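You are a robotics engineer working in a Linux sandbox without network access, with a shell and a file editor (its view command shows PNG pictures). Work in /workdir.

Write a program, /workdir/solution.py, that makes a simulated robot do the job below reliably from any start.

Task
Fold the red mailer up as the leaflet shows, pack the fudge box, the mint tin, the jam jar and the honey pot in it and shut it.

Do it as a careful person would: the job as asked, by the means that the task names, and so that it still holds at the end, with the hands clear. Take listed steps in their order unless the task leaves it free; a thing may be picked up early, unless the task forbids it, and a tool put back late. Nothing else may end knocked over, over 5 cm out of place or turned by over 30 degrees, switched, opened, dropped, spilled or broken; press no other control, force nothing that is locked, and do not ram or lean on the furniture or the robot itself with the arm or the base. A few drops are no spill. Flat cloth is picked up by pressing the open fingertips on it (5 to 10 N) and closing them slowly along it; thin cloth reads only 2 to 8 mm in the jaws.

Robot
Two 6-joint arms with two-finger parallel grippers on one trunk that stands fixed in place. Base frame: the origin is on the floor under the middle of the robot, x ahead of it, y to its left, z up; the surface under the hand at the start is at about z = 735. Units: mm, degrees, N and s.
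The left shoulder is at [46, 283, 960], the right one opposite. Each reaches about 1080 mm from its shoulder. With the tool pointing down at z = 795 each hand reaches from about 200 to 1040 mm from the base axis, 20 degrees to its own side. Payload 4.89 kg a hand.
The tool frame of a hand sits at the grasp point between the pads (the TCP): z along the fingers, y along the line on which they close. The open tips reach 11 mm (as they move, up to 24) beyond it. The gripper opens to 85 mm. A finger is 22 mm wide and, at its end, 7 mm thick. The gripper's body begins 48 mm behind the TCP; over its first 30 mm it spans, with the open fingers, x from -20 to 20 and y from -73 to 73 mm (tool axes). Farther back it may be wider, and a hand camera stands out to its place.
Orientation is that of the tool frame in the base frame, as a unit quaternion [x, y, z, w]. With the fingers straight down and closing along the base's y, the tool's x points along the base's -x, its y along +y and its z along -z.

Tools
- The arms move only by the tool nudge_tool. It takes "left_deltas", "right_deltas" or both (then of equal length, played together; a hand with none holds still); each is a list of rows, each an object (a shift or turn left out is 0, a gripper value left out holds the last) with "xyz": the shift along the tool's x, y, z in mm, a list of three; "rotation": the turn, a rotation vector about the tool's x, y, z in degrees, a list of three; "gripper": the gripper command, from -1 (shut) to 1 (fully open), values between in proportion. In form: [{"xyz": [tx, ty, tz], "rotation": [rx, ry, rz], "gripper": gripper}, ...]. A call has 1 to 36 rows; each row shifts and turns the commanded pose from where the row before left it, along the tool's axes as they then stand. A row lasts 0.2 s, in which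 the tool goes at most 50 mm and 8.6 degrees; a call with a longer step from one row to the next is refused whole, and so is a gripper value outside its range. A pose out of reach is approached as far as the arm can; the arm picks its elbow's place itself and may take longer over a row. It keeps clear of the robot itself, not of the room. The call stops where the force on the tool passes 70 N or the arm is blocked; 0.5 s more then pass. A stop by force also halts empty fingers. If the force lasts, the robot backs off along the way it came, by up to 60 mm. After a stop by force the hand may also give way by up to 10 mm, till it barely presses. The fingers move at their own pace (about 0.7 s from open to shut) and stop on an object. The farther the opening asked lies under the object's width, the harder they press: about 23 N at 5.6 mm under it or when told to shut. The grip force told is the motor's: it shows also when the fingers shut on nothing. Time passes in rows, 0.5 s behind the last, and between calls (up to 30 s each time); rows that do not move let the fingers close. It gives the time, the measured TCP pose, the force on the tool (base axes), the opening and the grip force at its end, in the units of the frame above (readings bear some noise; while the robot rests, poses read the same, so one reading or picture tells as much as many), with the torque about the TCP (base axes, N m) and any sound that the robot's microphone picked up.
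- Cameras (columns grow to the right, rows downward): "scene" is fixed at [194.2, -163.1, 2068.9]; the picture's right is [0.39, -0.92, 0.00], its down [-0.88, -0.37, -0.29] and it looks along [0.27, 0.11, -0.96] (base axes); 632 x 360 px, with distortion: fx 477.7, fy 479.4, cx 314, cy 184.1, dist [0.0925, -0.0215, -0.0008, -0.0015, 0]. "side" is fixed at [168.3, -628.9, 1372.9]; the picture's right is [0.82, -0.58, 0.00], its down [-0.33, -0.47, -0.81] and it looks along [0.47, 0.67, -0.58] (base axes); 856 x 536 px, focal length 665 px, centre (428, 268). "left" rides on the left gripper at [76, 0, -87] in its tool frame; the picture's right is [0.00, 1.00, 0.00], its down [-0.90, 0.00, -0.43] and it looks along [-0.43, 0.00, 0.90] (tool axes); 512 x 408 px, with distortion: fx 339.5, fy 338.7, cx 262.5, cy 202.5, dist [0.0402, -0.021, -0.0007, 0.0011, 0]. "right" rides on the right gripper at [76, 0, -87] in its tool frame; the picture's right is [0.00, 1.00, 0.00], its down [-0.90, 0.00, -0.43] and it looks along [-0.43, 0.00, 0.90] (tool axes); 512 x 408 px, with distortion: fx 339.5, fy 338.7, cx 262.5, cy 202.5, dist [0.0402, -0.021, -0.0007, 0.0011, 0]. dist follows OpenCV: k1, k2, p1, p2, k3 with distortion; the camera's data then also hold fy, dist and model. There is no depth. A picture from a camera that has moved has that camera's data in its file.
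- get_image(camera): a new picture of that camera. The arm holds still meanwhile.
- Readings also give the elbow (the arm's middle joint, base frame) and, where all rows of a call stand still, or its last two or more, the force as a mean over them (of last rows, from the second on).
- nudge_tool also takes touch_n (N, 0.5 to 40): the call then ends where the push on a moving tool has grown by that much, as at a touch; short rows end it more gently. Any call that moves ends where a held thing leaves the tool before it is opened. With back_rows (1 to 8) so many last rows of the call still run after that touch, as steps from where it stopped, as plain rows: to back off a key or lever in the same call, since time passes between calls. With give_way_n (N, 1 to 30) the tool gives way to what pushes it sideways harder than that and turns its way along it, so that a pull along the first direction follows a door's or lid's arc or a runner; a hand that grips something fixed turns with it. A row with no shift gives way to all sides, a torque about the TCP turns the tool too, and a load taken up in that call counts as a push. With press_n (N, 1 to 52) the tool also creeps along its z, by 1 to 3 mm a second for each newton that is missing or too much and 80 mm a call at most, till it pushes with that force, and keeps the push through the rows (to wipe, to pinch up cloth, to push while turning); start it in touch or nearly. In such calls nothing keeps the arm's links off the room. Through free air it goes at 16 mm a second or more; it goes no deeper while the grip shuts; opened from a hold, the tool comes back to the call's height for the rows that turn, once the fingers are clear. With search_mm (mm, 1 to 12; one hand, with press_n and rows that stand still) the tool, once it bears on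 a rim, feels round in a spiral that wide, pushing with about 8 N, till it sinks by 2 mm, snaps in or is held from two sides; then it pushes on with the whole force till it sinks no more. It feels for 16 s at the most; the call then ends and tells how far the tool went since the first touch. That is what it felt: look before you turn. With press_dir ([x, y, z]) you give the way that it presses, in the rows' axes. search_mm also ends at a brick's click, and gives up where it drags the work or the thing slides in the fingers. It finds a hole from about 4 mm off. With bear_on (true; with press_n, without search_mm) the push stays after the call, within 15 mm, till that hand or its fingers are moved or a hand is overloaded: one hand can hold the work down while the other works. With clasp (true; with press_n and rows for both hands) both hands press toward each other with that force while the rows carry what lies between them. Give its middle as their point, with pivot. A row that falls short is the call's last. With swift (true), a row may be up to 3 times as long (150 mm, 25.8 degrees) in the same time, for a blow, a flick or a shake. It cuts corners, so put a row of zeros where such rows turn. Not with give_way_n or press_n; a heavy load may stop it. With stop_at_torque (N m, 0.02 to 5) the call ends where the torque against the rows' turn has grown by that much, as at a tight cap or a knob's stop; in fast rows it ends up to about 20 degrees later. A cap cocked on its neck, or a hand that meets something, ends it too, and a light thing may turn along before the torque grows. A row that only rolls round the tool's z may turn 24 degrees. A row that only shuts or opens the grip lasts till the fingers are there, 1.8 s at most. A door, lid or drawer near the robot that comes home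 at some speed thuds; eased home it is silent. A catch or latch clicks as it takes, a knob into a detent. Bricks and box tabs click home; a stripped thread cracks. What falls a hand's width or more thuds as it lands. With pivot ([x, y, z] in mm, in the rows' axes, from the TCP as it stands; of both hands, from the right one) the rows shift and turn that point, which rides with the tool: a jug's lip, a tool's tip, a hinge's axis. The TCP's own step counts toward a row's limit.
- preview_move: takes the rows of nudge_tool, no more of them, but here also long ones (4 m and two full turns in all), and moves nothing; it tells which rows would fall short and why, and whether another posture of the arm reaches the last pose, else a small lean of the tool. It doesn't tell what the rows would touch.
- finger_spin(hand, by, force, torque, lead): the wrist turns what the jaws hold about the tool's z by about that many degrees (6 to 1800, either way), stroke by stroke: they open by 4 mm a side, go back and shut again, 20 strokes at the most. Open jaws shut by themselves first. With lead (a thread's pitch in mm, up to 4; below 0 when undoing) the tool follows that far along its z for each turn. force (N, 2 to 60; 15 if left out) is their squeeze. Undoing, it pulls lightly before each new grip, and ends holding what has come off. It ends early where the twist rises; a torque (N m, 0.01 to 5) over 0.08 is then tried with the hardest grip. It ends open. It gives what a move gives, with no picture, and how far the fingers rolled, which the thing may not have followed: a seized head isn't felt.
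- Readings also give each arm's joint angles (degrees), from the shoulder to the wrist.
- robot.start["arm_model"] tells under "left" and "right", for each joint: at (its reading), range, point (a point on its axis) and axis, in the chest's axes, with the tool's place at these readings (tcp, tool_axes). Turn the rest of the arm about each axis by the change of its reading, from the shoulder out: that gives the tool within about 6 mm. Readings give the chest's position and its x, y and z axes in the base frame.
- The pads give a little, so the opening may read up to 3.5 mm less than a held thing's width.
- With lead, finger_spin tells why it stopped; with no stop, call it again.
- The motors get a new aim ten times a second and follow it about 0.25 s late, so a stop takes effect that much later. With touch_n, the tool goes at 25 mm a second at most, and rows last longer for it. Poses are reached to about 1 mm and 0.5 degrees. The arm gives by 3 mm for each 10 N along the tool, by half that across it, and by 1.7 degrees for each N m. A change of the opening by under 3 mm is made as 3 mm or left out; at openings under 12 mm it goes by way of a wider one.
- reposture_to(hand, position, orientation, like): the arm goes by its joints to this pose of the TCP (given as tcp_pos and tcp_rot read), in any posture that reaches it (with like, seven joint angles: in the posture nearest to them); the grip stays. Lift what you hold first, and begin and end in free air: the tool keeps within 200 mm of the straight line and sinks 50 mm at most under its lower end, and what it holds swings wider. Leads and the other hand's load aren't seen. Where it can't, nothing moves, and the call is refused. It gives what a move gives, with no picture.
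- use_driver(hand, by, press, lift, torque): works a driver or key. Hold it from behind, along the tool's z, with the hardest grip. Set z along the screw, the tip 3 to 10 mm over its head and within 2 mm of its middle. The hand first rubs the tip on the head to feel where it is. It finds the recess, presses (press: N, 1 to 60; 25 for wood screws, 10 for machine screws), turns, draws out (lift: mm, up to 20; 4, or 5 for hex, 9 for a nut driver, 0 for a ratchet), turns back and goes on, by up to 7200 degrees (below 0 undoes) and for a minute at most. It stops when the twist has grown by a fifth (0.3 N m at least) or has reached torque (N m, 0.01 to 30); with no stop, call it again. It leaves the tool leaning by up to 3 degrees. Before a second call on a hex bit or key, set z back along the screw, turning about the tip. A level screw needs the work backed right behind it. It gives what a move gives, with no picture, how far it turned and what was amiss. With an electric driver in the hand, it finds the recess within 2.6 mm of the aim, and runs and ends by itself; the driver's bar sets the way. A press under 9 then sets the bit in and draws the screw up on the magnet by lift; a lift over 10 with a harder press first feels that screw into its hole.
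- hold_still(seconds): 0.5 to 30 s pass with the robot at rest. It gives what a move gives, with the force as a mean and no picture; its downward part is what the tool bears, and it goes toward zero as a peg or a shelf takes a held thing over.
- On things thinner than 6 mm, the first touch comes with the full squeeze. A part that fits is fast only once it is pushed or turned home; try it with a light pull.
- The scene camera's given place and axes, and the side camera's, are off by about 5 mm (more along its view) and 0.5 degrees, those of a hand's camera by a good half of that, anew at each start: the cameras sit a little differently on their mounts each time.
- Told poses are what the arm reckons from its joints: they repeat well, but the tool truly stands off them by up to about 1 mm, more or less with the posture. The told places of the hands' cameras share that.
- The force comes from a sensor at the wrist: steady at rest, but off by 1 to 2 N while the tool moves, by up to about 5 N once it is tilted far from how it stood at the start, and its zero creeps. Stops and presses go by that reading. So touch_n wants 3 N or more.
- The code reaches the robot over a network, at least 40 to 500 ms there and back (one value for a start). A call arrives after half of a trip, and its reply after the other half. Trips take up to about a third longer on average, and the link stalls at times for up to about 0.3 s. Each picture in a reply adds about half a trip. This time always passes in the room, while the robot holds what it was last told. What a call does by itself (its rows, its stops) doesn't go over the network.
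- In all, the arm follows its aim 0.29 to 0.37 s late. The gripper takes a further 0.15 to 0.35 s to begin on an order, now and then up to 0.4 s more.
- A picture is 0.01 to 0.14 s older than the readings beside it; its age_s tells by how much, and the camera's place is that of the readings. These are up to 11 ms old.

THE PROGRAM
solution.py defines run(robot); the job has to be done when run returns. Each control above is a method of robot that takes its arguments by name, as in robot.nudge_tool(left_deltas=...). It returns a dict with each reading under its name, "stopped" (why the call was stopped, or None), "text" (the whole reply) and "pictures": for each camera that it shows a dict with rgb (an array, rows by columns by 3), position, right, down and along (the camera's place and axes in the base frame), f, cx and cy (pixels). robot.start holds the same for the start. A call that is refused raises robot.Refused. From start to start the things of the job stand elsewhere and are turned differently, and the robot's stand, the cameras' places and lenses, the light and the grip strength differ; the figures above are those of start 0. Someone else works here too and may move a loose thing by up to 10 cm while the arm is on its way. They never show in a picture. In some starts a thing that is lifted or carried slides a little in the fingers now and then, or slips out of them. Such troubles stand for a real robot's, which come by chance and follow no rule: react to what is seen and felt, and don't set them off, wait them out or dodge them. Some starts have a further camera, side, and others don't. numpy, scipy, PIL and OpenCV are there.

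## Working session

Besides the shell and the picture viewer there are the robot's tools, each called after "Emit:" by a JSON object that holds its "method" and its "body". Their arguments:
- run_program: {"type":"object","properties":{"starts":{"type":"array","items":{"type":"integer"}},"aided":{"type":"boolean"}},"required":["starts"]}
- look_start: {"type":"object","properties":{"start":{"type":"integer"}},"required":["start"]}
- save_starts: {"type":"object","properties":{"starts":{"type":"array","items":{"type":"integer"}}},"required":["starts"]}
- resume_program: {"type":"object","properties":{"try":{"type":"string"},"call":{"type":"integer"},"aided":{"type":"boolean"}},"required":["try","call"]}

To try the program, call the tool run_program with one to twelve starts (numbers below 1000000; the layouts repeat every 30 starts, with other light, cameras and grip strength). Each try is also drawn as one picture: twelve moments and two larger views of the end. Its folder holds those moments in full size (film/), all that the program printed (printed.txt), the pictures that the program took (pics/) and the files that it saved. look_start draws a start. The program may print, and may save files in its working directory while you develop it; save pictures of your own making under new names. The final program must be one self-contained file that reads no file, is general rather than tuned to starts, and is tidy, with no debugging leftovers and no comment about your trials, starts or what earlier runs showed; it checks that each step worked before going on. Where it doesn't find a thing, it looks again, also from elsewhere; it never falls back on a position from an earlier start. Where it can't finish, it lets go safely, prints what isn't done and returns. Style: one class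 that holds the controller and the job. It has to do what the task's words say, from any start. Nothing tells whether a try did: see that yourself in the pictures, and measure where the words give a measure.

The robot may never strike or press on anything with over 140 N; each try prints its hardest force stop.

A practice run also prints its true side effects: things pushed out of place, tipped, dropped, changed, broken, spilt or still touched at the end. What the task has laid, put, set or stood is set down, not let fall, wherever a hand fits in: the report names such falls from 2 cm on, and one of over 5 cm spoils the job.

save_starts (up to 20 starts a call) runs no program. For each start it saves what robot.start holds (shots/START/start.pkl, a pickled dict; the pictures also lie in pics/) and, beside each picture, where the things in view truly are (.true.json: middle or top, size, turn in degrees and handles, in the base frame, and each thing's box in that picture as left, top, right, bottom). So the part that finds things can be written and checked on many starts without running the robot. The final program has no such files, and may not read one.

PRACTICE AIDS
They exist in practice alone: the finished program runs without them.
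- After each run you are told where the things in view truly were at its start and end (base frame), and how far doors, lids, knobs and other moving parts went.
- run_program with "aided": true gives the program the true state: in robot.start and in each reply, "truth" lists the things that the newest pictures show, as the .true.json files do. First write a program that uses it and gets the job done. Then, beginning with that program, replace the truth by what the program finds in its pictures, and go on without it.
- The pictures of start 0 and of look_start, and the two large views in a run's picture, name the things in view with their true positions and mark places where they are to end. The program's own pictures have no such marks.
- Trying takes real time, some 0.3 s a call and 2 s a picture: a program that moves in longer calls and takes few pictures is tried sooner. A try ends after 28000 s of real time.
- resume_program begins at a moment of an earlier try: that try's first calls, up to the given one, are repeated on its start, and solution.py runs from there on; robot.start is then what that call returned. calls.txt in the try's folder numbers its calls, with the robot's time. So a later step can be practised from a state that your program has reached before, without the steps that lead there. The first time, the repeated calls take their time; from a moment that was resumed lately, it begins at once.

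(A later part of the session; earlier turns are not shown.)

Emit:
{"method": "run_program", "body": {"starts": [180,181,183,185,186,188,190,191,194,195,203,206]}}

```text
start 180: the program ran to its end; ended at 760 s after 344 calls; force stops 0; side effects: none; picture: runs/076_start180/film.png
truly, at the start (base frame, mm): red mailer middle [537.0, -26.0, 736.0], turned -55.0 degrees; fudge box middle [611.0, -328.0, 746.0], turned -150.0 degrees; red mailer inside top [540.0, -23.0, 738.0], turned -55.0 degrees; mint tin middle [504.0, -269.0, 747.0], turned -69.0 degrees; jam jar middle [707.0, 338.0, 753.0], turned -12.0 degrees; honey pot middle [602.0, 253.0, 753.0], turned -37.0 degrees; red mailer right inner wall middle [652.0, -188.0, 736.0], turned to 0.0 degrees (shut 90.0, open 0.0); red mailer right wall top middle [632.0, -160.0, 736.0], turned to 0.0 degrees (shut 90.0, open 0.0); red mailer right outer wall middle [612.0, -132.0, 736.0], turned to 0.0 degrees (shut 90.0, open 0.0); red mailer right front ear middle [533.0, -179.0, 736.0], turned to -0.0 degrees (shut 90.0, open 0.0); red mailer left back ear middle [540.0, 127.0, 736.0], turned to 0.0 degrees (shut 90.0, open 0.0); red mailer left lid wing middle [624.0, 172.0, 736.0], turned to 0.0 degrees (shut 90.0, open 0.0); red mailer left inner wall middle [421.0, 137.0, 736.0], turned to 0.0 degrees (shut 90.0, open 0.0); red mailer left wall top middle [441.0, 109.0, 736.0], turned to 0.0 degrees (shut 90.0, open 0.0); red mailer right back ear middle [682.0, -72.0, 736.0], turned to 0.0 degrees (shut 90.0, open 0.0); red mailer left outer wall middle [461.0, 80.0, 736.0], turned to 0.0 degrees (shut 90.0, open 0.0)
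truly, at the end (base frame, mm): red mailer middle [509.0, -16.0, 736.0], turned -91.0 degrees; fudge box middle [483.0, -33.0, 749.0], turned -91.0 degrees; red mailer inside top [513.0, -16.0, 738.0], turned -91.0 degrees; mint tin middle [537.0, 8.0, 750.0], turned -25.0 degrees; jam jar middle [538.0, -53.0, 756.0], turned -12.0 degrees; honey pot middle [485.0, 30.0, 756.0], turned -38.0 degrees; red mailer left wall top middle [510.0, 79.0, 800.0], turned to 87.5 degrees (shut 90.0, open 0.0); red mailer right wall top middle [508.0, -111.0, 800.0], turned to 86.0 degrees (shut 90.0, open 0.0); red mailer left outer wall middle [510.0, 83.0, 768.0], turned to 89.6 degrees (shut 90.0, open 0.0); red mailer right outer wall middle [508.0, -114.0, 768.0], turned to 89.6 degrees (shut 90.0, open 0.0); red mailer left front ear middle [476.0, 80.0, 767.0], turned to 89.5 degrees (shut 90.0, open 0.0); red mailer right front ear middle [473.0, -110.0, 767.0], turned to 90.0 degrees (shut 90.0, open 0.0); red mailer left inner wall middle [510.0, 75.0, 769.0], turned to 91.8 degrees (shut 90.0, open 0.0); red mailer right inner wall middle [508.0, -107.0, 769.0], turned to 93.3 degrees (shut 90.0, open 0.0); red mailer left lid wing middle [511.0, 70.0, 774.0], turned to 92.8 degrees (shut 90.0, open 0.0); red mailer right lid wing middle [508.0, -102.0, 774.0], turned to 92.7 degrees (shut 90.0, open 0.0)
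truly, parts that move: red mailer right inner wall turns from 90 (shut) to 0 (open) degrees: 0 at the start, -0.1 to 138.3 on the way, 93.3 at the end; red mailer right wall top turns from 90 (shut) to 0 (open) degrees: 0 at the start, 0 to 87.3 on the way, 86 at the end; red mailer right outer wall turns from 90 (shut) to 0 (open) degrees: 0 at the start, -0.1 to 90.6 on the way, 89.6 at the end; red mailer right front ear turns from 90 (shut) to 0 (open) degrees: -0 at the start, -36 to 169.4 on the way, 90 at the end; red mailer left back ear turns from 90 (shut) to 0 (open) degrees: 0 at the start, -45.7 to 166 on the way, 90 at the end; red mailer left lid wing turns from 90 (shut) to 0 (open) degrees: 0 at the start, -2.3 to 160.6 on the way, 92.8 at the end; red mailer left inner wall turns from 90 (shut) to 0 (open) degrees: 0 at the start, 0 to 139 on the way, 91.8 at the end; red mailer left wall top turns from 90 (shut) to 0 (open) degrees: 0 at the start, -0.7 to 89.4 on the way, 87.5 at the end
The mailer is folded, packed and shut.

start 181: the program ran to its end; ended at 840 s after 350 calls; force stops 0; side effects: none; picture: runs/076_start181/film.png
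truly, at the start (base frame, mm): red mailer middle [500.0, -107.0, 736.0], turned -62.0 degrees; fudge box middle [462.0, -394.0, 746.0], turned -15.0 degrees; red mailer inside top [503.0, -105.0, 738.0], turned -62.0 degrees; mint tin middle [647.0, -473.0, 747.0], turned -53.0 degrees; jam jar middle [480.0, 255.0, 753.0], turned -155.0 degrees; honey pot middle [672.0, 173.0, 753.0], turned 7.0 degrees; red mailer right inner wall middle [595.0, -282.0, 736.0], turned to 0.0 degrees (shut 90.0, open 0.0); red mailer right wall top middle [578.0, -252.0, 736.0], turned to 0.0 degrees (shut 90.0, open 0.0); red mailer left back ear middle [522.0, 45.0, 736.0], turned to 0.0 degrees (shut 90.0, open 0.0); red mailer left lid wing middle [610.0, 79.0, 736.0], turned to 0.0 degrees (shut 90.0, open 0.0); red mailer right outer wall middle [562.0, -221.0, 736.0], turned to 0.0 degrees (shut 90.0, open 0.0); red mailer back wall middle [582.0, -62.0, 736.0], turned to -0.0 degrees (shut 90.0, open 0.0); red mailer left outer wall middle [438.0, 8.0, 736.0], turned to 0.0 degrees (shut 90.0, open 0.0); red mailer lid middle [662.0, -19.0, 736.0], turned to -0.0 degrees (shut 90.0, open 0.0); red mailer right front ear middle [478.0, -258.0, 736.0], turned to -0.0 degrees (shut 90.0, open 0.0); red mailer left wall top middle [421.0, 38.0, 736.0], turned to 0.0 degrees (shut 90.0, open 0.0)
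truly, at the end (base frame, mm): red mailer middle [517.0, -11.0, 736.0], turned -91.0 degrees; fudge box middle [491.0, -27.0, 749.0], turned -91.0 degrees; red mailer inside top [521.0, -11.0, 738.0], turned -91.0 degrees; mint tin middle [544.0, 14.0, 750.0], turned -53.0 degrees; jam jar middle [548.0, -47.0, 756.0], turned 144.0 degrees; honey pot middle [493.0, 34.0, 756.0], turned 6.0 degrees; red mailer left wall top middle [518.0, 84.0, 800.0], turned to 87.1 degrees (shut 90.0, open 0.0); red mailer right wall top middle [516.0, -106.0, 800.0], turned to 84.1 degrees (shut 90.0, open 0.0); red mailer left outer wall middle [518.0, 87.0, 768.0], turned to 89.6 degrees (shut 90.0, open 0.0); red mailer right outer wall middle [515.0, -110.0, 768.0], turned to 89.6 degrees (shut 90.0, open 0.0); red mailer left front ear middle [484.0, 84.0, 767.0], turned to 89.5 degrees (shut 90.0, open 0.0); red mailer left inner wall middle [518.0, 80.0, 769.0], turned to 92.3 degrees (shut 90.0, open 0.0); red mailer left lid wing middle [519.0, 75.0, 774.0], turned to 93.0 degrees (shut 90.0, open 0.0); red mailer right front ear middle [481.0, -106.0, 767.0], turned to 89.7 degrees (shut 90.0, open 0.0); red mailer right inner wall middle [516.0, -103.0, 769.0], turned to 95.2 degrees (shut 90.0, open 0.0); red mailer right lid wing middle [516.0, -97.0, 774.0], turned to 92.5 degrees (shut 90.0, open 0.0)
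truly, parts that move: red mailer right inner wall turns from 90 (shut) to 0 (open) degrees: 0 at the start, 0 to 138.6 on the way, 95.2 at the end; red mailer right wall top turns from 90 (shut) to 0 (open) degrees: 0 at the start, 0 to 85.8 on the way, 84.1 at the end; red mailer left back ear turns from 90 (shut) to 0 (open) degrees: 0 at the start, -44.2 to 165.3 on the way, 89.6 at the end; red mailer left lid wing turns from 90 (shut) to 0 (open) degrees: 0 at the start, -1.5 to 160.4 on the way, 93 at the end; red mailer right outer wall turns from 90 (shut) to 0 (open) degrees: 0 at the start, 0 to 90.6 on the way, 89.6 at the end; red mailer back wall turns from 90 (shut) to 0 (open) degrees: -0 at the start, -0.1 to 152.6 on the way, 91 at the end; red mailer left outer wall turns from 90 (shut) to 0 (open) degrees: 0 at the start, -2.2 to 90.6 on the way, 89.6 at the end; red mailer lid turns from 90 (shut) to 0 (open) degrees: -0 at the start, -19.8 to 91.3 on the way, 91.2 at the end
The mailer is folded, packed and shut.

start 183: the program ran to its end; ended at 817 s after 353 calls; force stops 0; side effects: none; picture: runs/076_start183/film.png
truly, at the start (base frame, mm): red mailer middle [675.0, -59.0, 736.0], turned 0.0 degrees; fudge box middle [763.0, -297.0, 746.0], turned -153.0 degrees; red mailer inside top [675.0, -55.0, 738.0], turned 0.0 degrees; mint tin middle [708.0, -396.0, 747.0], turned 174.0 degrees; jam jar middle [535.0, 239.0, 753.0], turned 93.0 degrees; honey pot middle [701.0, 291.0, 753.0], turned -116.0 degrees; red mailer left lid wing middle [565.0, 127.0, 736.0], turned to 0.0 degrees (shut 90.0, open 0.0); red mailer tuck flap middle [675.0, 213.0, 736.0], turned to -0.0 degrees (shut 90.0, open 0.0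); red mailer left front ear middle [553.0, -150.0, 736.0], turned to -0.0 degrees (shut 90.0, open 0.0); red mailer lid middle [675.0, 126.0, 736.0], turned to -0.0 degrees (shut 90.0, open 0.0); red mailer front wall middle [675.0, -151.0, 736.0], turned to 0.0 degrees (shut 90.0, open 0.0); red mailer left back ear middle [553.0, 33.0, 736.0], turned to 0.0 degrees (shut 90.0, open 0.0); red mailer back wall middle [675.0, 34.0, 736.0], turned to -0.0 degrees (shut 90.0, open 0.0); red mailer left outer wall middle [545.0, -59.0, 736.0], turned to 0.0 degrees (shut 90.0, open 0.0); red mailer right lid wing middle [786.0, 127.0, 736.0], turned to 0.0 degrees (shut 90.0, open 0.0); red mailer right front ear middle [797.0, -151.0, 736.0], turned to -0.0 degrees (shut 90.0, open 0.0)
truly, at the end (base frame, mm): red mailer middle [550.0, -23.0, 736.0], turned -89.0 degrees; fudge box middle [522.0, -41.0, 749.0], turned -90.0 degrees; red mailer inside top [554.0, -23.0, 738.0], turned -89.0 degrees; mint tin middle [580.0, 4.0, 750.0], turned 174.0 degrees; jam jar middle [582.0, -59.0, 756.0], turned 94.0 degrees; honey pot middle [524.0, 22.0, 756.0], turned -116.0 degrees; red mailer left wall top middle [549.0, 72.0, 800.0], turned to 87.7 degrees (shut 90.0, open 0.0); red mailer right wall top middle [552.0, -119.0, 800.0], turned to 84.8 degrees (shut 90.0, open 0.0); red mailer left outer wall middle [549.0, 75.0, 768.0], turned to 89.6 degrees (shut 90.0, open 0.0); red mailer right outer wall middle [552.0, -122.0, 768.0], turned to 89.6 degrees (shut 90.0, open 0.0); red mailer right front ear middle [517.0, -119.0, 767.0], turned to 89.6 degrees (shut 90.0, open 0.0); red mailer left front ear middle [515.0, 71.0, 767.0], turned to 89.5 degrees (shut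 90.0, open 0.0); red mailer left inner wall middle [549.0, 68.0, 769.0], turned to 91.7 degrees (shut 90.0, open 0.0); red mailer right inner wall middle [552.0, -115.0, 769.0], turned to 94.6 degrees (shut 90.0, open 0.0); red mailer left lid wing middle [550.0, 63.0, 774.0], turned to 91.9 degrees (shut 90.0, open 0.0); red mailer right lid wing middle [552.0, -110.0, 774.0], turned to 92.2 degrees (shut 90.0, open 0.0)
truly, parts that move: red mailer left lid wing turns from 90 (shut) to 0 (open) degrees: 0 at the start, -1.6 to 158.5 on the way, 91.9 at the end; red mailer tuck flap turns from 90 (shut) to 0 (open) degrees: -0 at the start, -23.2 to 111.4 on the way, 88.1 at the end; red mailer left front ear turns from 90 (shut) to 0 (open) degrees: -0 at the start, -28.9 to 168.7 on the way, 89.5 at the end; red mailer lid turns from 90 (shut) to 0 (open) degrees: -0 at the start, -19.4 to 91.5 on the way, 91.4 at the end; red mailer front wall turns from 90 (shut) to 0 (open) degrees: 0 at the start, 0 to 148.8 on the way, 89.3 at the end; red mailer left back ear turns from 90 (shut) to 0 (open) degrees: 0 at the start, -36.9 to 165.3 on the way, 89.6 at the end; red mailer back wall turns from 90 (shut) to 0 (open) degrees: -0 at the start, -0.1 to 150.6 on the way, 90.8 at the end; red mailer left outer wall turns from 90 (shut) to 0 (open) degrees: 0 at the start, -0.6 to 90.5 on the way, 89.6 at the end
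The mailer is folded, packed and shut.

start 185: the program ran to its end; ended at 822 s after 353 calls; force stops 0; side effects: none; picture: runs/076_start185/film.png
truly, at the start (base frame, mm): red mailer middle [635.0, -77.0, 736.0], turned -58.0 degrees; fudge box middle [618.0, -511.0, 746.0], turned 27.0 degrees; red mailer inside top [638.0, -75.0, 738.0], turned -58.0 degrees; mint tin middle [837.0, -344.0, 747.0], turned 54.0 degrees; jam jar middle [627.0, 256.0, 753.0], turned 16.0 degrees; honey pot middle [610.0, 178.0, 753.0], turned -109.0 degrees; red mailer left inner wall middle [529.0, 92.0, 736.0], turned to 0.0 degrees (shut 90.0, open 0.0); red mailer left wall top middle [547.0, 63.0, 736.0], turned to 0.0 degrees (shut 90.0, open 0.0); red mailer left outer wall middle [566.0, 33.0, 736.0], turned to 0.0 degrees (shut 90.0, open 0.0); red mailer left back ear middle [648.0, 75.0, 736.0], turned to 0.0 degrees (shut 90.0, open 0.0); red mailer right front ear middle [622.0, -230.0, 736.0], turned to -0.0 degrees (shut 90.0, open 0.0); red mailer right inner wall middle [741.0, -246.0, 736.0], turned to 0.0 degrees (shut 90.0, open 0.0); red mailer right wall top middle [723.0, -217.0, 736.0], turned to 0.0 degrees (shut 90.0, open 0.0); red mailer left front ear middle [492.0, -22.0, 736.0], turned to -0.0 degrees (shut 90.0, open 0.0); red mailer right outer wall middle [704.0, -187.0, 736.0], turned to 0.0 degrees (shut 90.0, open 0.0); red mailer left lid wing middle [734.0, 115.0, 736.0], turned to 0.0 degrees (shut 90.0, open 0.0)
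truly, at the end (base frame, mm): red mailer middle [574.0, -65.0, 736.0], turned -93.0 degrees; fudge box middle [549.0, -81.0, 749.0], turned 86.0 degrees; red mailer inside top [578.0, -66.0, 738.0], turned -93.0 degrees; mint tin middle [606.0, -41.0, 750.0], turned 51.0 degrees; jam jar middle [605.0, -103.0, 756.0], turned -48.0 degrees; honey pot middle [554.0, -19.0, 756.0], turned -113.0 degrees; red mailer left wall top middle [580.0, 30.0, 800.0], turned to 87.6 degrees (shut 90.0, open 0.0); red mailer right wall top middle [569.0, -160.0, 800.0], turned to 83.9 degrees (shut 90.0, open 0.0); red mailer left outer wall middle [580.0, 33.0, 768.0], turned to 89.6 degrees (shut 90.0, open 0.0); red mailer left front ear middle [545.0, 32.0, 767.0], turned to 89.5 degrees (shut 90.0, open 0.0); red mailer right outer wall middle [568.0, -164.0, 768.0], turned to 89.6 degrees (shut 90.0, open 0.0); red mailer left inner wall middle [579.0, 26.0, 769.0], turned to 91.8 degrees (shut 90.0, open 0.0); red mailer left lid wing middle [579.0, 20.0, 774.0], turned to 92.9 degrees (shut 90.0, open 0.0); red mailer right inner wall middle [569.0, -157.0, 769.0], turned to 95.4 degrees (shut 90.0, open 0.0); red mailer right front ear middle [534.0, -158.0, 767.0], turned to 89.8 degrees (shut 90.0, open 0.0); red mailer right back ear middle [602.0, -162.0, 766.0], turned to 89.9 degrees (shut 90.0, open 0.0)
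truly, parts that move: red mailer left inner wall turns from 90 (shut) to 0 (open) degrees: 0 at the start, 0 to 139.5 on the way, 91.8 at the end; red mailer left wall top turns from 90 (shut) to 0 (open) degrees: 0 at the start, -0.6 to 89.7 on the way, 87.6 at the end; red mailer left outer wall turns from 90 (shut) to 0 (open) degrees: 0 at the start, -1.5 to 90.6 on the way, 89.6 at the end; red mailer left back ear turns from 90 (shut) to 0 (open) degrees: 0 at the start, -43.5 to 164.9 on the way, 89.9 at the end; red mailer right front ear turns from 90 (shut) to 0 (open) degrees: -0 at the start, -28.8 to 167.3 on the way, 89.8 at the end; red mailer right inner wall turns from 90 (shut) to 0 (open) degrees: 0 at the start, 0 to 139 on the way, 95.4 at the end; red mailer right wall top turns from 90 (shut) to 0 (open) degrees: 0 at the start, -0.1 to 85.4 on the way, 83.9 at the end; red mailer left front ear turns from 90 (shut) to 0 (open) degrees: -0 at the start, -28.8 to 168.9 on the way, 89.5 at the end
The mailer is folded, packed and shut.

start 186: the program ran to its end; ended at 855 s after 349 calls; force stops 0; side effects: none; picture: runs/076_start186/film.png
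truly, at the start (base frame, mm): red mailer middle [542.0, 92.0, 736.0], turned -78.0 degrees; fudge box middle [472.0, -282.0, 746.0], turned -122.0 degrees; red mailer inside top [546.0, 93.0, 738.0], turned -78.0 degrees; mint tin middle [700.0, -342.0, 747.0], turned -56.0 degrees; jam jar middle [788.0, 281.0, 753.0], turned 140.0 degrees; honey pot middle [697.0, 393.0, 753.0], turned 59.0 degrees; red mailer left back ear middle [605.0, 231.0, 736.0], turned to 0.0 degrees (shut 90.0, open 0.0); red mailer left wall top middle [507.0, 253.0, 736.0], turned to 0.0 degrees (shut 90.0, open 0.0); red mailer left inner wall middle [499.0, 287.0, 736.0], turned to 0.0 degrees (shut 90.0, open 0.0); red mailer left outer wall middle [514.0, 219.0, 736.0], turned to 0.0 degrees (shut 90.0, open 0.0); red mailer left lid wing middle [699.0, 239.0, 736.0], turned to 0.0 degrees (shut 90.0, open 0.0); red mailer back wall middle [633.0, 112.0, 736.0], turned to -0.0 degrees (shut 90.0, open 0.0); red mailer right inner wall middle [584.0, -103.0, 736.0], turned to 0.0 degrees (shut 90.0, open 0.0); red mailer left front ear middle [426.0, 192.0, 736.0], turned to -0.0 degrees (shut 90.0, open 0.0); red mailer lid middle [722.0, 131.0, 736.0], turned to -0.0 degrees (shut 90.0, open 0.0); red mailer right wall top middle [577.0, -69.0, 736.0], turned to 0.0 degrees (shut 90.0, open 0.0)
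truly, at the end (base frame, mm): red mailer middle [503.0, 1.0, 736.0], turned -90.0 degrees; fudge box middle [479.0, -15.0, 749.0], turned -90.0 degrees; red mailer inside top [507.0, 1.0, 738.0], turned -90.0 degrees; mint tin middle [534.0, 26.0, 750.0], turned -56.0 degrees; jam jar middle [533.0, -35.0, 756.0], turned 139.0 degrees; honey pot middle [480.0, 46.0, 756.0], turned 58.0 degrees; red mailer left wall top middle [504.0, 96.0, 800.0], turned to 86.2 degrees (shut 90.0, open 0.0); red mailer right wall top middle [502.0, -94.0, 800.0], turned to 86.3 degrees (shut 90.0, open 0.0); red mailer right outer wall middle [502.0, -98.0, 768.0], turned to 89.6 degrees (shut 90.0, open 0.0); red mailer left outer wall middle [504.0, 99.0, 768.0], turned to 89.6 degrees (shut 90.0, open 0.0); red mailer left front ear middle [469.0, 96.0, 767.0], turned to 89.5 degrees (shut 90.0, open 0.0); red mailer right front ear middle [468.0, -94.0, 767.0], turned to 89.8 degrees (shut 90.0, open 0.0); red mailer right inner wall middle [502.0, -90.0, 769.0], turned to 93.0 degrees (shut 90.0, open 0.0); red mailer left inner wall middle [504.0, 92.0, 769.0], turned to 93.2 degrees (shut 90.0, open 0.0); red mailer right lid wing middle [503.0, -85.0, 774.0], turned to 92.2 degrees (shut 90.0, open 0.0); red mailer left lid wing middle [504.0, 87.0, 774.0], turned to 92.7 degrees (shut 90.0, open 0.0)
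truly, parts that move: red mailer left back ear turns from 90 (shut) to 0 (open) degrees: 0 at the start, -41.5 to 165.3 on the way, 89.7 at the end; red mailer left wall top turns from 90 (shut) to 0 (open) degrees: 0 at the start, -0.6 to 88.2 on the way, 86.2 at the end; red mailer left inner wall turns from 90 (shut) to 0 (open) degrees: 0 at the start, 0 to 138.6 on the way, 93.2 at the end; red mailer left outer wall turns from 90 (shut) to 0 (open) degrees: 0 at the start, -0.7 to 90.5 on the way, 89.6 at the end; red mailer left lid wing turns from 90 (shut) to 0 (open) degrees: 0 at the start, -2.2 to 159.7 on the way, 92.7 at the end; red mailer back wall turns from 90 (shut) to 0 (open) degrees: -0 at the start, -0.1 to 151.9 on the way, 91 at the end; red mailer right inner wall turns from 90 (shut) to 0 (open) degrees: 0 at the start, 0 to 138.2 on the way, 93 at the end; red mailer left front ear turns from 90 (shut) to 0 (open) degrees: -0 at the start, -34.5 to 168 on the way, 89.5 at the end
The fudge box slipped out of the fingers.
The mailer is folded, packed and shut.

start 188: the program ran to its end; ended at 844 s after 362 calls; force stops 0; side effects: none; picture: runs/076_start188/film.png
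truly, at the start (base frame, mm): red mailer middle [634.0, -87.0, 736.0], turned -23.0 degrees; fudge box middle [446.0, -455.0, 746.0], turned 163.0 degrees; red mailer inside top [636.0, -84.0, 738.0], turned -23.0 degrees; mint tin middle [758.0, -289.0, 747.0], turned -76.0 degrees; jam jar middle [659.0, 313.0, 753.0], turned -14.0 degrees; honey pot middle [509.0, 289.0, 753.0], turned -89.0 degrees; red mailer left lid wing middle [606.0, 127.0, 736.0], turned to 0.0 degrees (shut 90.0, open 0.0); red mailer right front ear middle [711.0, -220.0, 736.0], turned to -0.0 degrees (shut 90.0, open 0.0); red mailer left back ear middle [558.0, 45.0, 736.0], turned to 0.0 degrees (shut 90.0, open 0.0); red mailer front wall middle [598.0, -172.0, 736.0], turned to 0.0 degrees (shut 90.0, open 0.0); red mailer left wall top middle [483.0, -22.0, 736.0], turned to 0.0 degrees (shut 90.0, open 0.0); red mailer left inner wall middle [451.0, -9.0, 736.0], turned to 0.0 degrees (shut 90.0, open 0.0); red mailer left outer wall middle [515.0, -36.0, 736.0], turned to 0.0 degrees (shut 90.0, open 0.0); red mailer lid middle [707.0, 82.0, 736.0], turned to -0.0 degrees (shut 90.0, open 0.0); red mailer back wall middle [671.0, -2.0, 736.0], turned to -0.0 degrees (shut 90.0, open 0.0); red mailer right outer wall middle [754.0, -138.0, 736.0], turned to 0.0 degrees (shut 90.0, open 0.0)
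truly, at the end (base frame, mm): red mailer middle [464.0, -29.0, 736.0], turned -104.0 degrees; fudge box middle [448.0, -34.0, 749.0], turned 83.0 degrees; red mailer inside top [468.0, -30.0, 738.0], turned -104.0 degrees; mint tin middle [505.0, 0.0, 750.0], turned -92.0 degrees; jam jar middle [496.0, -55.0, 756.0], turned -28.0 degrees; honey pot middle [457.0, 27.0, 756.0], turned -101.0 degrees; red mailer right wall top middle [441.0, -121.0, 800.0], turned to 86.9 degrees (shut 90.0, open 0.0); red mailer left wall top middle [487.0, 63.0, 800.0], turned to 81.7 degrees (shut 90.0, open 0.0); red mailer left front ear middle [454.0, 72.0, 767.0], turned to 89.5 degrees (shut 90.0, open 0.0); red mailer right back ear middle [474.0, -129.0, 766.0], turned to 89.6 degrees (shut 90.0, open 0.0); red mailer right outer wall middle [440.0, -125.0, 768.0], turned to 89.6 degrees (shut 90.0, open 0.0); red mailer left outer wall middle [488.0, 67.0, 768.0], turned to 89.6 degrees (shut 90.0, open 0.0); red mailer right inner wall middle [442.0, -118.0, 769.0], turned to 92.5 degrees (shut 90.0, open 0.0); red mailer right lid wing middle [444.0, -112.0, 774.0], turned to 95.0 degrees (shut 90.0, open 0.0); red mailer left inner wall middle [487.0, 60.0, 769.0], turned to 97.6 degrees (shut 90.0, open 0.0); red mailer left lid wing middle [485.0, 52.0, 774.0], turned to 97.2 degrees (shut 90.0, open 0.0)
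truly, parts that move: red mailer left lid wing turns from 90 (shut) to 0 (open) degrees: 0 at the start, -4.5 to 167.9 on the way, 97.2 at the end; red mailer right front ear turns from 90 (shut) to 0 (open) degrees: -0 at the start, -34.7 to 168.8 on the way, 89.6 at the end; red mailer left back ear turns from 90 (shut) to 0 (open) degrees: 0 at the start, -47 to 164.7 on the way, 89.7 at the end; red mailer front wall turns from 90 (shut) to 0 (open) degrees: 0 at the start, 0 to 150.3 on the way, 89.2 at the end; red mailer left wall top turns from 90 (shut) to 0 (open) degrees: 0 at the start, -0.6 to 86.3 on the way, 81.7 at the end; red mailer left inner wall turns from 90 (shut) to 0 (open) degrees: 0 at the start, 0 to 139.2 on the way, 97.6 at the end; red mailer left outer wall turns from 90 (shut) to 0 (open) degrees: 0 at the start, -0.9 to 90.6 on the way, 89.6 at the end; red mailer lid turns from 90 (shut) to 0 (open) degrees: -0 at the start, -19.4 to 91.1 on the way, 91 at the end
The mailer is folded, packed and shut.

start 190: the program ran to its end; ended at 891 s after 358 calls; force stops 0; side effects: none; picture: runs/076_start190/film.png
truly, at the start (base frame, mm): red mailer middle [665.0, 45.0, 736.0], turned -160.0 degrees; fudge box middle [634.0, -293.0, 746.0], turned -12.0 degrees; red mailer inside top [667.0, 41.0, 738.0], turned -160.0 degrees; mint tin middle [516.0, -197.0, 747.0], turned 176.0 degrees; jam jar middle [507.0, 243.0, 753.0], turned -13.0 degrees; honey pot middle [616.0, 383.0, 753.0], turned 109.0 degrees; red mailer front wall middle [634.0, 132.0, 736.0], turned to 0.0 degrees (shut 90.0, open 0.0); red mailer right front ear middle [519.0, 89.0, 736.0], turned to -0.0 degrees (shut 90.0,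 open 0.0); red mailer right lid wing middle [625.0, -167.0, 736.0], turned to 0.0 degrees (shut 90.0, open 0.0); red mailer right back ear middle [582.0, -83.0, 736.0], turned to 0.0 degrees (shut 90.0, open 0.0); red mailer left front ear middle [749.0, 173.0, 736.0], turned to -0.0 degrees (shut 90.0, open 0.0); red mailer tuck flap middle [759.0, -210.0, 736.0], turned to -0.0 degrees (shut 90.0, open 0.0); red mailer lid middle [729.0, -128.0, 736.0], turned to -0.0 degrees (shut 90.0, open 0.0); red mailer right outer wall middle [543.0, 1.0, 736.0], turned to 0.0 degrees (shut 90.0, open 0.0); red mailer right wall top middle [510.0, -11.0, 736.0], turned to 0.0 degrees (shut 90.0, open 0.0); red mailer back wall middle [697.0, -42.0, 736.0], turned to -0.0 degrees (shut 90.0, open 0.0)
truly, at the end (base frame, mm): red mailer middle [546.0, -24.0, 736.0], turned -91.0 degrees; fudge box middle [518.0, -40.0, 749.0], turned -92.0 degrees; red mailer inside top [550.0, -24.0, 738.0], turned -91.0 degrees; mint tin middle [575.0, 1.0, 750.0], turned -155.0 degrees; jam jar middle [575.0, -61.0, 756.0], turned -41.0 degrees; honey pot middle [525.0, 22.0, 756.0], turned 107.0 degrees; red mailer left wall top middle [548.0, 71.0, 800.0], turned to 88.2 degrees (shut 90.0, open 0.0); red mailer right wall top middle [544.0, -119.0, 800.0], turned to 83.4 degrees (shut 90.0, open 0.0); red mailer left outer wall middle [548.0, 74.0, 768.0], turned to 89.6 degrees (shut 90.0, open 0.0); red mailer right outer wall middle [544.0, -123.0, 768.0], turned to 89.6 degrees (shut 90.0, open 0.0); red mailer left front ear middle [514.0, 72.0, 767.0], turned to 89.5 degrees (shut 90.0, open 0.0); red mailer left inner wall middle [548.0, 67.0, 769.0], turned to 91.1 degrees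 (shut 90.0, open 0.0); red mailer left lid wing middle [549.0, 62.0, 774.0], turned to 91.7 degrees (shut 90.0, open 0.0); red mailer right front ear middle [510.0, -119.0, 767.0], turned to 89.6 degrees (shut 90.0, open 0.0); red mailer right inner wall middle [544.0, -116.0, 769.0], turned to 95.9 degrees (shut 90.0, open 0.0); red mailer right lid wing middle [545.0, -110.0, 774.0], turned to 92.2 degrees (shut 90.0, open 0.0)
truly, parts that move: red mailer front wall turns from 90 (shut) to 0 (open) degrees: 0 at the start, 0 to 150 on the way, 89.3 at the end; red mailer right front ear turns from 90 (shut) to 0 (open) degrees: -0 at the start, -33.8 to 168 on the way, 89.6 at the end; red mailer right lid wing turns from 90 (shut) to 0 (open) degrees: 0 at the start, 0 to 158.7 on the way, 92.2 at the end; red mailer right back ear turns from 90 (shut) to 0 (open) degrees: 0 at the start, -41 to 165.6 on the way, 89.6 at the end; red mailer left front ear turns from 90 (shut) to 0 (open) degrees: -0 at the start, -33.8 to 168.6 on the way, 89.5 at the end; red mailer tuck flap turns from 90 (shut) to 0 (open) degrees: -0 at the start, -23.2 to 111 on the way, 88.2 at the end; red mailer lid turns from 90 (shut) to 0 (open) degrees: -0 at the start, -18.7 to 91.3 on the way, 91.3 at the end; red mailer right outer wall turns from 90 (shut) to 0 (open) degrees: 0 at the start, -0.1 to 90.6 on the way, 89.6 at the end
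The mailer is folded, packed and shut.

start 191: the program ran to its end; ended at 825 s after 371 calls; force stops 0; side effects: none; picture: runs/076_start191/film.png
truly, at the start (base frame, mm): red mailer middle [490.0, -7.0, 736.0], turned -120.0 degrees; fudge box middle [703.0, -290.0, 746.0], turned 11.0 degrees; red mailer inside top [494.0, -9.0, 738.0], turned -120.0 degrees; mint tin middle [458.0, -264.0, 747.0], turned 166.0 degrees; jam jar middle [430.0, 208.0, 753.0], turned 1.0 degrees; honey pot middle [628.0, 238.0, 753.0], turned -160.0 degrees; red mailer left inner wall middle [590.0, 165.0, 736.0], turned to 0.0 degrees (shut 90.0, open 0.0); red mailer left wall top middle [573.0, 135.0, 736.0], turned to 0.0 degrees (shut 90.0, open 0.0); red mailer left outer wall middle [555.0, 105.0, 736.0], turned to 0.0 degrees (shut 90.0, open 0.0); red mailer left front ear middle [472.0, 145.0, 736.0], turned to -0.0 degrees (shut 90.0, open 0.0); red mailer right lid wing middle [595.0, -196.0, 736.0], turned to 0.0 degrees (shut 90.0, open 0.0); red mailer left back ear middle [631.0, 53.0, 736.0], turned to 0.0 degrees (shut 90.0, open 0.0); red mailer tuck flap middle [726.0, -144.0, 736.0], turned to -0.0 degrees (shut 90.0, open 0.0); red mailer right back ear middle [508.0, -159.0, 736.0], turned to 0.0 degrees (shut 90.0, open 0.0); red mailer left lid wing middle [706.0, -5.0, 736.0], turned to 0.0 degrees (shut 90.0, open 0.0); red mailer lid middle [650.0, -100.0, 736.0], turned to -0.0 degrees (shut 90.0, open 0.0)
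truly, at the end (base frame, mm): red mailer middle [518.0, -12.0, 736.0], turned -91.0 degrees; fudge box middle [493.0, -28.0, 749.0], turned 88.0 degrees; red mailer inside top [522.0, -12.0, 738.0], turned -91.0 degrees; mint tin middle [545.0, 13.0, 750.0], turned -135.0 degrees; jam jar middle [546.0, -48.0, 756.0], turned -60.0 degrees; honey pot middle [493.0, 34.0, 756.0], turned -160.0 degrees; red mailer left wall top middle [519.0, 83.0, 800.0], turned to 90.2 degrees (shut 90.0, open 0.0); red mailer right wall top middle [516.0, -108.0, 800.0], turned to 88.7 degrees (shut 90.0, open 0.0); red mailer left outer wall middle [519.0, 86.0, 768.0], turned to 89.6 degrees (shut 90.0, open 0.0); red mailer right outer wall middle [516.0, -111.0, 768.0], turned to 89.6 degrees (shut 90.0, open 0.0); red mailer left front ear middle [485.0, 83.0, 767.0], turned to 89.5 degrees (shut 90.0, open 0.0); red mailer left inner wall middle [519.0, 79.0, 768.0], turned to 89.2 degrees (shut 90.0, open 0.0); red mailer right front ear middle [482.0, -107.0, 767.0], turned to 90.0 degrees (shut 90.0, open 0.0); red mailer left lid wing middle [520.0, 74.0, 774.0], turned to 91.9 degrees (shut 90.0, open 0.0); red mailer right inner wall middle [516.0, -104.0, 769.0], turned to 90.6 degrees (shut 90.0, open 0.0); red mailer right lid wing middle [517.0, -99.0, 774.0], turned to 91.9 degrees (shut 90.0, open 0.0)
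truly, parts that move: red mailer left inner wall turns from 90 (shut) to 0 (open) degrees: 0 at the start, 0 to 139 on the way, 89.2 at the end; red mailer left wall top turns from 90 (shut) to 0 (open) degrees: 0 at the start, -0.6 to 91.9 on the way, 90.2 at the end; red mailer left outer wall turns from 90 (shut) to 0 (open) degrees: 0 at the start, -1.4 to 90.5 on the way, 89.6 at the end; red mailer left front ear turns from 90 (shut) to 0 (open) degrees: -0 at the start, -33.9 to 168.5 on the way, 89.5 at the end; red mailer right lid wing turns from 90 (shut) to 0 (open) degrees: 0 at the start, 0 to 158.7 on the way, 91.9 at the end; red mailer left back ear turns from 90 (shut) to 0 (open) degrees: 0 at the start, -54 to 166 on the way, 89.5 at the end; red mailer tuck flap turns from 90 (shut) to 0 (open) degrees: -0 at the start, -23.3 to 109.8 on the way, 88.5 at the end; red mailer right back ear turns from 90 (shut) to 0 (open) degrees: 0 at the start, -54 to 164.3 on the way, 90 at the end
The mailer is folded, packed and shut.

start 194: the program ran to its end; ended at 859 s after 364 calls; force stops 0; side effects: none; picture: runs/076_start194/film.png
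truly, at the start (base frame, mm): red mailer middle [553.0, -126.0, 736.0], turned 8.0 degrees; fudge box middle [670.0, -395.0, 746.0], turned 98.0 degrees; red mailer inside top [552.0, -122.0, 738.0], turned 8.0 degrees; mint tin middle [581.0, -333.0, 747.0], turned -102.0 degrees; jam jar middle [480.0, 210.0, 753.0], turned -44.0 degrees; honey pot middle [529.0, 376.0, 753.0], turned -79.0 degrees; red mailer tuck flap middle [516.0, 144.0, 736.0], turned to -0.0 degrees (shut 90.0, open 0.0); red mailer front wall middle [565.0, -218.0, 736.0], turned to 0.0 degrees (shut 90.0, open 0.0); red mailer left front ear middle [444.0, -233.0, 736.0], turned to -0.0 degrees (shut 90.0, open 0.0); red mailer lid middle [528.0, 57.0, 736.0], turned to -0.0 degrees (shut 90.0, open 0.0); red mailer right lid wing middle [637.0, 73.0, 736.0], turned to 0.0 degrees (shut 90.0, open 0.0); red mailer left lid wing middle [418.0, 43.0, 736.0], turned to 0.0 degrees (shut 90.0, open 0.0); red mailer right front ear middle [686.0, -201.0, 736.0], turned to -0.0 degrees (shut 90.0, open 0.0); red mailer back wall middle [540.0, -34.0, 736.0], turned to -0.0 degrees (shut 90.0, open 0.0); red mailer left outer wall middle [424.0, -143.0, 736.0], turned to -0.0 degrees (shut 90.0, open 0.0); red mailer left wall top middle [389.0, -148.0, 736.0], turned to 0.0 degrees (shut 90.0, open 0.0)
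truly, at the end (base frame, mm): red mailer middle [518.0, -10.0, 736.0], turned -89.0 degrees; fudge box middle [491.0, -26.0, 749.0], turned 91.0 degrees; red mailer inside top [522.0, -10.0, 738.0], turned -89.0 degrees; mint tin middle [545.0, 16.0, 750.0], turned -101.0 degrees; jam jar middle [549.0, -45.0, 756.0], turned -44.0 degrees; honey pot middle [494.0, 35.0, 756.0], turned -79.0 degrees; red mailer left wall top middle [516.0, 85.0, 800.0], turned to 89.8 degrees (shut 90.0, open 0.0); red mailer right wall top middle [519.0, -106.0, 800.0], turned to 87.9 degrees (shut 90.0, open 0.0); red mailer left outer wall middle [516.0, 88.0, 768.0], turned to 89.6 degrees (shut 90.0, open 0.0); red mailer right outer wall middle [519.0, -109.0, 768.0], turned to 89.6 degrees (shut 90.0, open 0.0); red mailer left front ear middle [482.0, 84.0, 767.0], turned to 89.5 degrees (shut 90.0, open 0.0); red mailer right front ear middle [484.0, -106.0, 767.0], turned to 89.9 degrees (shut 90.0, open 0.0); red mailer left inner wall middle [516.0, 81.0, 769.0], turned to 89.6 degrees (shut 90.0, open 0.0); red mailer left lid wing middle [517.0, 76.0, 774.0], turned to 92.3 degrees (shut 90.0, open 0.0); red mailer right inner wall middle [519.0, -102.0, 769.0], turned to 91.5 degrees (shut 90.0, open 0.0); red mailer left back ear middle [550.0, 85.0, 766.0], turned to 89.6 degrees (shut 90.0, open 0.0)
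truly, parts that move: red mailer tuck flap turns from 90 (shut) to 0 (open) degrees: -0 at the start, -23.3 to 112.4 on the way, 88.4 at the end; red mailer front wall turns from 90 (shut) to 0 (open) degrees: 0 at the start, 0 to 150.1 on the way, 89.3 at the end; red mailer left front ear turns from 90 (shut) to 0 (open) degrees: -0 at the start, -34.3 to 169 on the way, 89.5 at the end; red mailer lid turns from 90 (shut) to 0 (open) degrees: -0 at the start, -19.8 to 91.2 on the way, 91.2 at the end; red mailer right lid wing turns from 90 (shut) to 0 (open) degrees: 0 at the start, 0 to 159.3 on the way, 92.6 at the end; red mailer left lid wing turns from 90 (shut) to 0 (open) degrees: 0 at the start, -1.6 to 159.1 on the way, 92.3 at the end; red mailer right front ear turns from 90 (shut) to 0 (open) degrees: -0 at the start, -34.3 to 168.3 on the way, 89.9 at the end; red mailer back wall turns from 90 (shut) to 0 (open) degrees: -0 at the start, -0.1 to 149.9 on the way, 91 at the end
The fudge box slipped out of the fingers.
The mailer is folded, packed and shut.

start 195: the program ran to its end; ended at 827 s after 367 calls; force stops 0; side effects: none; picture: runs/076_start195/film.png
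truly, at the start (base frame, mm): red mailer middle [468.0, -28.0, 736.0], turned -119.0 degrees; fudge box middle [649.0, -363.0, 746.0], turned -164.0 degrees; red mailer inside top [472.0, -30.0, 738.0], turned -119.0 degrees; mint tin middle [644.0, -280.0, 747.0], turned 149.0 degrees; jam jar middle [423.0, 309.0, 753.0], turned 35.0 degrees; honey pot middle [624.0, 281.0, 753.0], turned -24.0 degrees; red mailer right lid wing middle [577.0, -215.0, 736.0], turned to 0.0 degrees (shut 90.0, open 0.0); red mailer right back ear middle [489.0, -180.0, 736.0], turned to 0.0 degrees (shut 90.0, open 0.0); red mailer lid middle [630.0, -118.0, 736.0], turned to -0.0 degrees (shut 90.0, open 0.0); red mailer tuck flap middle [707.0, -160.0, 736.0], turned to -0.0 degrees (shut 90.0, open 0.0); red mailer back wall middle [550.0, -73.0, 736.0], turned to -0.0 degrees (shut 90.0, open 0.0); red mailer right wall top middle [389.0, -173.0, 736.0], turned to 0.0 degrees (shut 90.0, open 0.0); red mailer right outer wall middle [405.0, -142.0, 736.0], turned to 0.0 degrees (shut 90.0, open 0.0); red mailer right inner wall middle [372.0, -203.0, 736.0], turned to 0.0 degrees (shut 90.0, open 0.0); red mailer left inner wall middle [564.0, 146.0, 736.0], turned to 0.0 degrees (shut 90.0, open 0.0); red mailer left wall top middle [548.0, 116.0, 736.0], turned to 0.0 degrees (shut 90.0, open 0.0)
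truly, at the end (base frame, mm): red mailer middle [518.0, 0.0, 736.0], turned -91.0 degrees; fudge box middle [490.0, -15.0, 749.0], turned -91.0 degrees; red mailer inside top [522.0, 0.0, 738.0], turned -91.0 degrees; mint tin middle [548.0, 26.0, 750.0], turned 148.0 degrees; jam jar middle [544.0, -34.0, 756.0], turned -26.0 degrees; honey pot middle [492.0, 47.0, 756.0], turned -26.0 degrees; red mailer right wall top middle [516.0, -95.0, 799.0], turned to 91.7 degrees (shut 90.0, open 0.0); red mailer left wall top middle [519.0, 95.0, 800.0], turned to 88.1 degrees (shut 90.0, open 0.0); red mailer right outer wall middle [516.0, -98.0, 768.0], turned to 89.6 degrees (shut 90.0, open 0.0); red mailer left outer wall middle [519.0, 99.0, 768.0], turned to 89.6 degrees (shut 90.0, open 0.0); red mailer left front ear middle [484.0, 96.0, 767.0], turned to 89.5 degrees (shut 90.0, open 0.0); red mailer right front ear middle [482.0, -94.0, 767.0], turned to 89.7 degrees (shut 90.0, open 0.0); red mailer left inner wall middle [519.0, 92.0, 769.0], turned to 91.2 degrees (shut 90.0, open 0.0); red mailer right inner wall middle [516.0, -91.0, 768.0], turned to 87.6 degrees (shut 90.0, open 0.0); red mailer right lid wing middle [517.0, -86.0, 774.0], turned to 91.7 degrees (shut 90.0, open 0.0); red mailer left lid wing middle [519.0, 86.0, 774.0], turned to 93.0 degrees (shut 90.0, open 0.0)
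truly, parts that move: red mailer right lid wing turns from 90 (shut) to 0 (open) degrees: 0 at the start, 0 to 158.8 on the way, 91.7 at the end; red mailer right back ear turns from 90 (shut) to 0 (open) degrees: 0 at the start, -43.7 to 164 on the way, 89.7 at the end; red mailer lid turns from 90 (shut) to 0 (open) degrees: -0 at the start, -20.8 to 91.5 on the way, 91.4 at the end; red mailer tuck flap turns from 90 (shut) to 0 (open) degrees: -0 at the start, -23.9 to 111.5 on the way, 88.1 at the end; red mailer back wall turns from 90 (shut) to 0 (open) degrees: -0 at the start, -0.1 to 152.5 on the way, 90.8 at the end; red mailer right wall top turns from 90 (shut) to 0 (open) degrees: 0 at the start, 0 to 93.7 on the way, 91.7 at the end; red mailer right outer wall turns from 90 (shut) to 0 (open) degrees: 0 at the start, -0.1 to 90.5 on the way, 89.6 at the end; red mailer right inner wall turns from 90 (shut) to 0 (open) degrees: 0 at the start, 0 to 138 on the way, 87.6 at the end
The mailer is folded, packed and shut.

start 203: the program ran to its end; ended at 811 s after 357 calls; force stops 0; side effects: none; picture: runs/076_start203/film.png
truly, at the start (base frame, mm): red mailer middle [612.0, -38.0, 736.0], turned -102.0 degrees; fudge box middle [820.0, -294.0, 746.0], turned 84.0 degrees; red mailer inside top [616.0, -39.0, 738.0], turned -102.0 degrees; mint tin middle [570.0, -405.0, 747.0], turned -159.0 degrees; jam jar middle [611.0, 277.0, 753.0], turned 24.0 degrees; honey pot middle [839.0, 176.0, 753.0], turned 43.0 degrees; red mailer right inner wall middle [570.0, -233.0, 736.0], turned to 0.0 degrees (shut 90.0, open 0.0); red mailer right wall top middle [577.0, -199.0, 736.0], turned to 0.0 degrees (shut 90.0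, open 0.0); red mailer right outer wall middle [584.0, -165.0, 736.0], turned to 0.0 degrees (shut 90.0, open 0.0); red mailer right front ear middle [496.0, -139.0, 736.0], turned to -0.0 degrees (shut 90.0, open 0.0); red mailer right back ear middle [676.0, -177.0, 736.0], turned to 0.0 degrees (shut 90.0, open 0.0); red mailer left front ear middle [548.0, 101.0, 736.0], turned to -0.0 degrees (shut 90.0, open 0.0); red mailer left wall top middle [646.0, 123.0, 736.0], turned to 0.0 degrees (shut 90.0, open 0.0); red mailer left inner wall middle [653.0, 157.0, 736.0], turned to 0.0 degrees (shut 90.0, open 0.0); red mailer left outer wall middle [639.0, 89.0, 736.0], turned to 0.0 degrees (shut 90.0, open 0.0); red mailer front wall middle [521.0, -19.0, 736.0], turned to 0.0 degrees (shut 90.0, open 0.0)
truly, at the end (base frame, mm): red mailer middle [589.0, -53.0, 736.0], turned -94.0 degrees; fudge box middle [563.0, -68.0, 749.0], turned 86.0 degrees; red mailer inside top [593.0, -53.0, 738.0], turned -94.0 degrees; mint tin middle [621.0, -29.0, 750.0], turned -162.0 degrees; jam jar middle [616.0, -89.0, 756.0], turned 20.0 degrees; honey pot middle [567.0, -6.0, 756.0], turned 40.0 degrees; red mailer left wall top middle [595.0, 42.0, 800.0], turned to 85.0 degrees (shut 90.0, open 0.0); red mailer right wall top middle [583.0, -148.0, 800.0], turned to 81.4 degrees (shut 90.0, open 0.0); red mailer left outer wall middle [595.0, 45.0, 768.0], turned to 89.6 degrees (shut 90.0, open 0.0); red mailer left front ear middle [561.0, 44.0, 767.0], turned to 89.5 degrees (shut 90.0, open 0.0); red mailer right outer wall middle [583.0, -151.0, 768.0], turned to 89.6 degrees (shut 90.0, open 0.0); red mailer left inner wall middle [595.0, 38.0, 769.0], turned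 to 94.3 degrees (shut 90.0, open 0.0); red mailer left lid wing middle [595.0, 32.0, 774.0], turned to 93.6 degrees (shut 90.0, open 0.0); red mailer right inner wall middle [584.0, -144.0, 770.0], turned to 97.8 degrees (shut 90.0, open 0.0); red mailer right back ear middle [617.0, -150.0, 766.0], turned to 89.8 degrees (shut 90.0, open 0.0); red mailer right lid wing middle [585.0, -139.0, 774.0], turned to 92.9 degrees (shut 90.0, open 0.0)
truly, parts that move: red mailer right inner wall turns from 90 (shut) to 0 (open) degrees: 0 at the start, 0 to 138.5 on the way, 97.8 at the end; red mailer right wall top turns from 90 (shut) to 0 (open) degrees: 0 at the start, 0 to 83 on the way, 81.4 at the end; red mailer right outer wall turns from 90 (shut) to 0 (open) degrees: 0 at the start, 0 to 90.6 on the way, 89.6 at the end; red mailer right front ear turns from 90 (shut) to 0 (open) degrees: -0 at the start, -28.5 to 165.9 on the way, 89.7 at the end; red mailer right back ear turns from 90 (shut) to 0 (open) degrees: 0 at the start, -37.4 to 166.1 on the way, 89.8 at the end; red mailer left front ear turns from 90 (shut) to 0 (open) degrees: -0 at the start, -28.5 to 166.1 on the way, 89.5 at the end; red mailer left wall top turns from 90 (shut) to 0 (open) degrees: 0 at the start, -0.7 to 87.4 on the way, 85 at the end; red mailer left inner wall turns from 90 (shut) to 0 (open) degrees: 0 at the start, -0.1 to 138.3 on the way, 94.3 at the end
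The mailer is folded, packed and shut.

start 206: the program ran to its end; ended at 814 s after 376 calls; force stops 0; side effects: none; picture: runs/076_start206/film.png
truly, at the start (base frame, mm): red mailer middle [703.0, 75.0, 736.0], turned 21.0 degrees; fudge box middle [806.0, -176.0, 746.0], turned 130.0 degrees; red mailer inside top [702.0, 79.0, 738.0], turned 21.0 degrees; mint tin middle [698.0, -155.0, 747.0], turned 165.0 degrees; jam jar middle [827.0, 285.0, 753.0], turned -62.0 degrees; honey pot middle [694.0, 442.0, 753.0], turned 55.0 degrees; red mailer tuck flap middle [605.0, 329.0, 736.0], turned to -0.0 degrees (shut 90.0, open 0.0); red mailer left front ear middle [622.0, -55.0, 736.0], turned to -0.0 degrees (shut 90.0, open 0.0); red mailer left lid wing middle [533.0, 208.0, 736.0], turned to 0.0 degrees (shut 90.0, open 0.0); red mailer left inner wall middle [517.0, 3.0, 736.0], turned to 0.0 degrees (shut 90.0, open 0.0); red mailer lid middle [637.0, 247.0, 736.0], turned to -0.0 degrees (shut 90.0, open 0.0); red mailer left wall top middle [549.0, 16.0, 736.0], turned to 0.0 degrees (shut 90.0, open 0.0); red mailer left outer wall middle [582.0, 28.0, 736.0], turned to 0.0 degrees (shut 90.0, open 0.0); red mailer left back ear middle [556.0, 117.0, 736.0], turned to 0.0 degrees (shut 90.0, open 0.0); red mailer right lid wing middle [739.0, 288.0, 736.0], turned to 0.0 degrees (shut 90.0, open 0.0); red mailer front wall middle [737.0, -11.0, 736.0], turned to 0.0 degrees (shut 90.0, open 0.0)
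truly, at the end (base frame, mm): red mailer middle [590.0, -54.0, 736.0], turned -90.0 degrees; fudge box middle [564.0, -70.0, 749.0], turned 90.0 degrees; red mailer inside top [594.0, -54.0, 738.0], turned -90.0 degrees; mint tin middle [619.0, -27.0, 750.0], turned 166.0 degrees; jam jar middle [619.0, -87.0, 756.0], turned -62.0 degrees; honey pot middle [564.0, -7.0, 756.0], turned 55.0 degrees; red mailer right wall top middle [591.0, -149.0, 800.0], turned to 84.7 degrees (shut 90.0, open 0.0); red mailer left wall top middle [589.0, 41.0, 800.0], turned to 87.1 degrees (shut 90.0, open 0.0); red mailer right outer wall middle [591.0, -153.0, 768.0], turned to 89.6 degrees (shut 90.0, open 0.0); red mailer left outer wall middle [589.0, 44.0, 768.0], turned to 89.6 degrees (shut 90.0, open 0.0); red mailer right front ear middle [556.0, -149.0, 767.0], turned to 89.9 degrees (shut 90.0, open 0.0); red mailer left front ear middle [555.0, 41.0, 767.0], turned to 89.5 degrees (shut 90.0, open 0.0); red mailer right inner wall middle [590.0, -146.0, 769.0], turned to 94.6 degrees (shut 90.0, open 0.0); red mailer left inner wall middle [590.0, 37.0, 769.0], turned to 92.2 degrees (shut 90.0, open 0.0); red mailer left lid wing middle [590.0, 32.0, 774.0], turned to 91.8 degrees (shut 90.0, open 0.0); red mailer right lid wing middle [591.0, -140.0, 774.0], turned to 93.6 degrees (shut 90.0, open 0.0)
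truly, parts that move: red mailer tuck flap turns from 90 (shut) to 0 (open) degrees: -0 at the start, -23.5 to 113.5 on the way, 88.6 at the end; red mailer left front ear turns from 90 (shut) to 0 (open) degrees: -0 at the start, -28 to 167.2 on the way, 89.5 at the end; red mailer left lid wing turns from 90 (shut) to 0 (open) degrees: 0 at the start, -1.8 to 158.7 on the way, 91.8 at the end; red mailer left inner wall turns from 90 (shut) to 0 (open) degrees: 0 at the start, 0 to 136.5 on the way, 92.2 at the end; red mailer lid turns from 90 (shut) to 0 (open) degrees: -0 at the start, -19.7 to 91 on the way, 91 at the end; red mailer left wall top turns from 90 (shut) to 0 (open) degrees: 0 at the start, -0.6 to 89.4 on the way, 87.1 at the end; red mailer left outer wall turns from 90 (shut) to 0 (open) degrees: 0 at the start, -1.3 to 90.5 on the way, 89.6 at the end; red mailer left back ear turns from 90 (shut) to 0 (open) degrees: 0 at the start, -40.8 to 165.8 on the way, 89.9 at the end
The fudge box slipped out of the fingers.
The mailer is folded, packed and shut.
```

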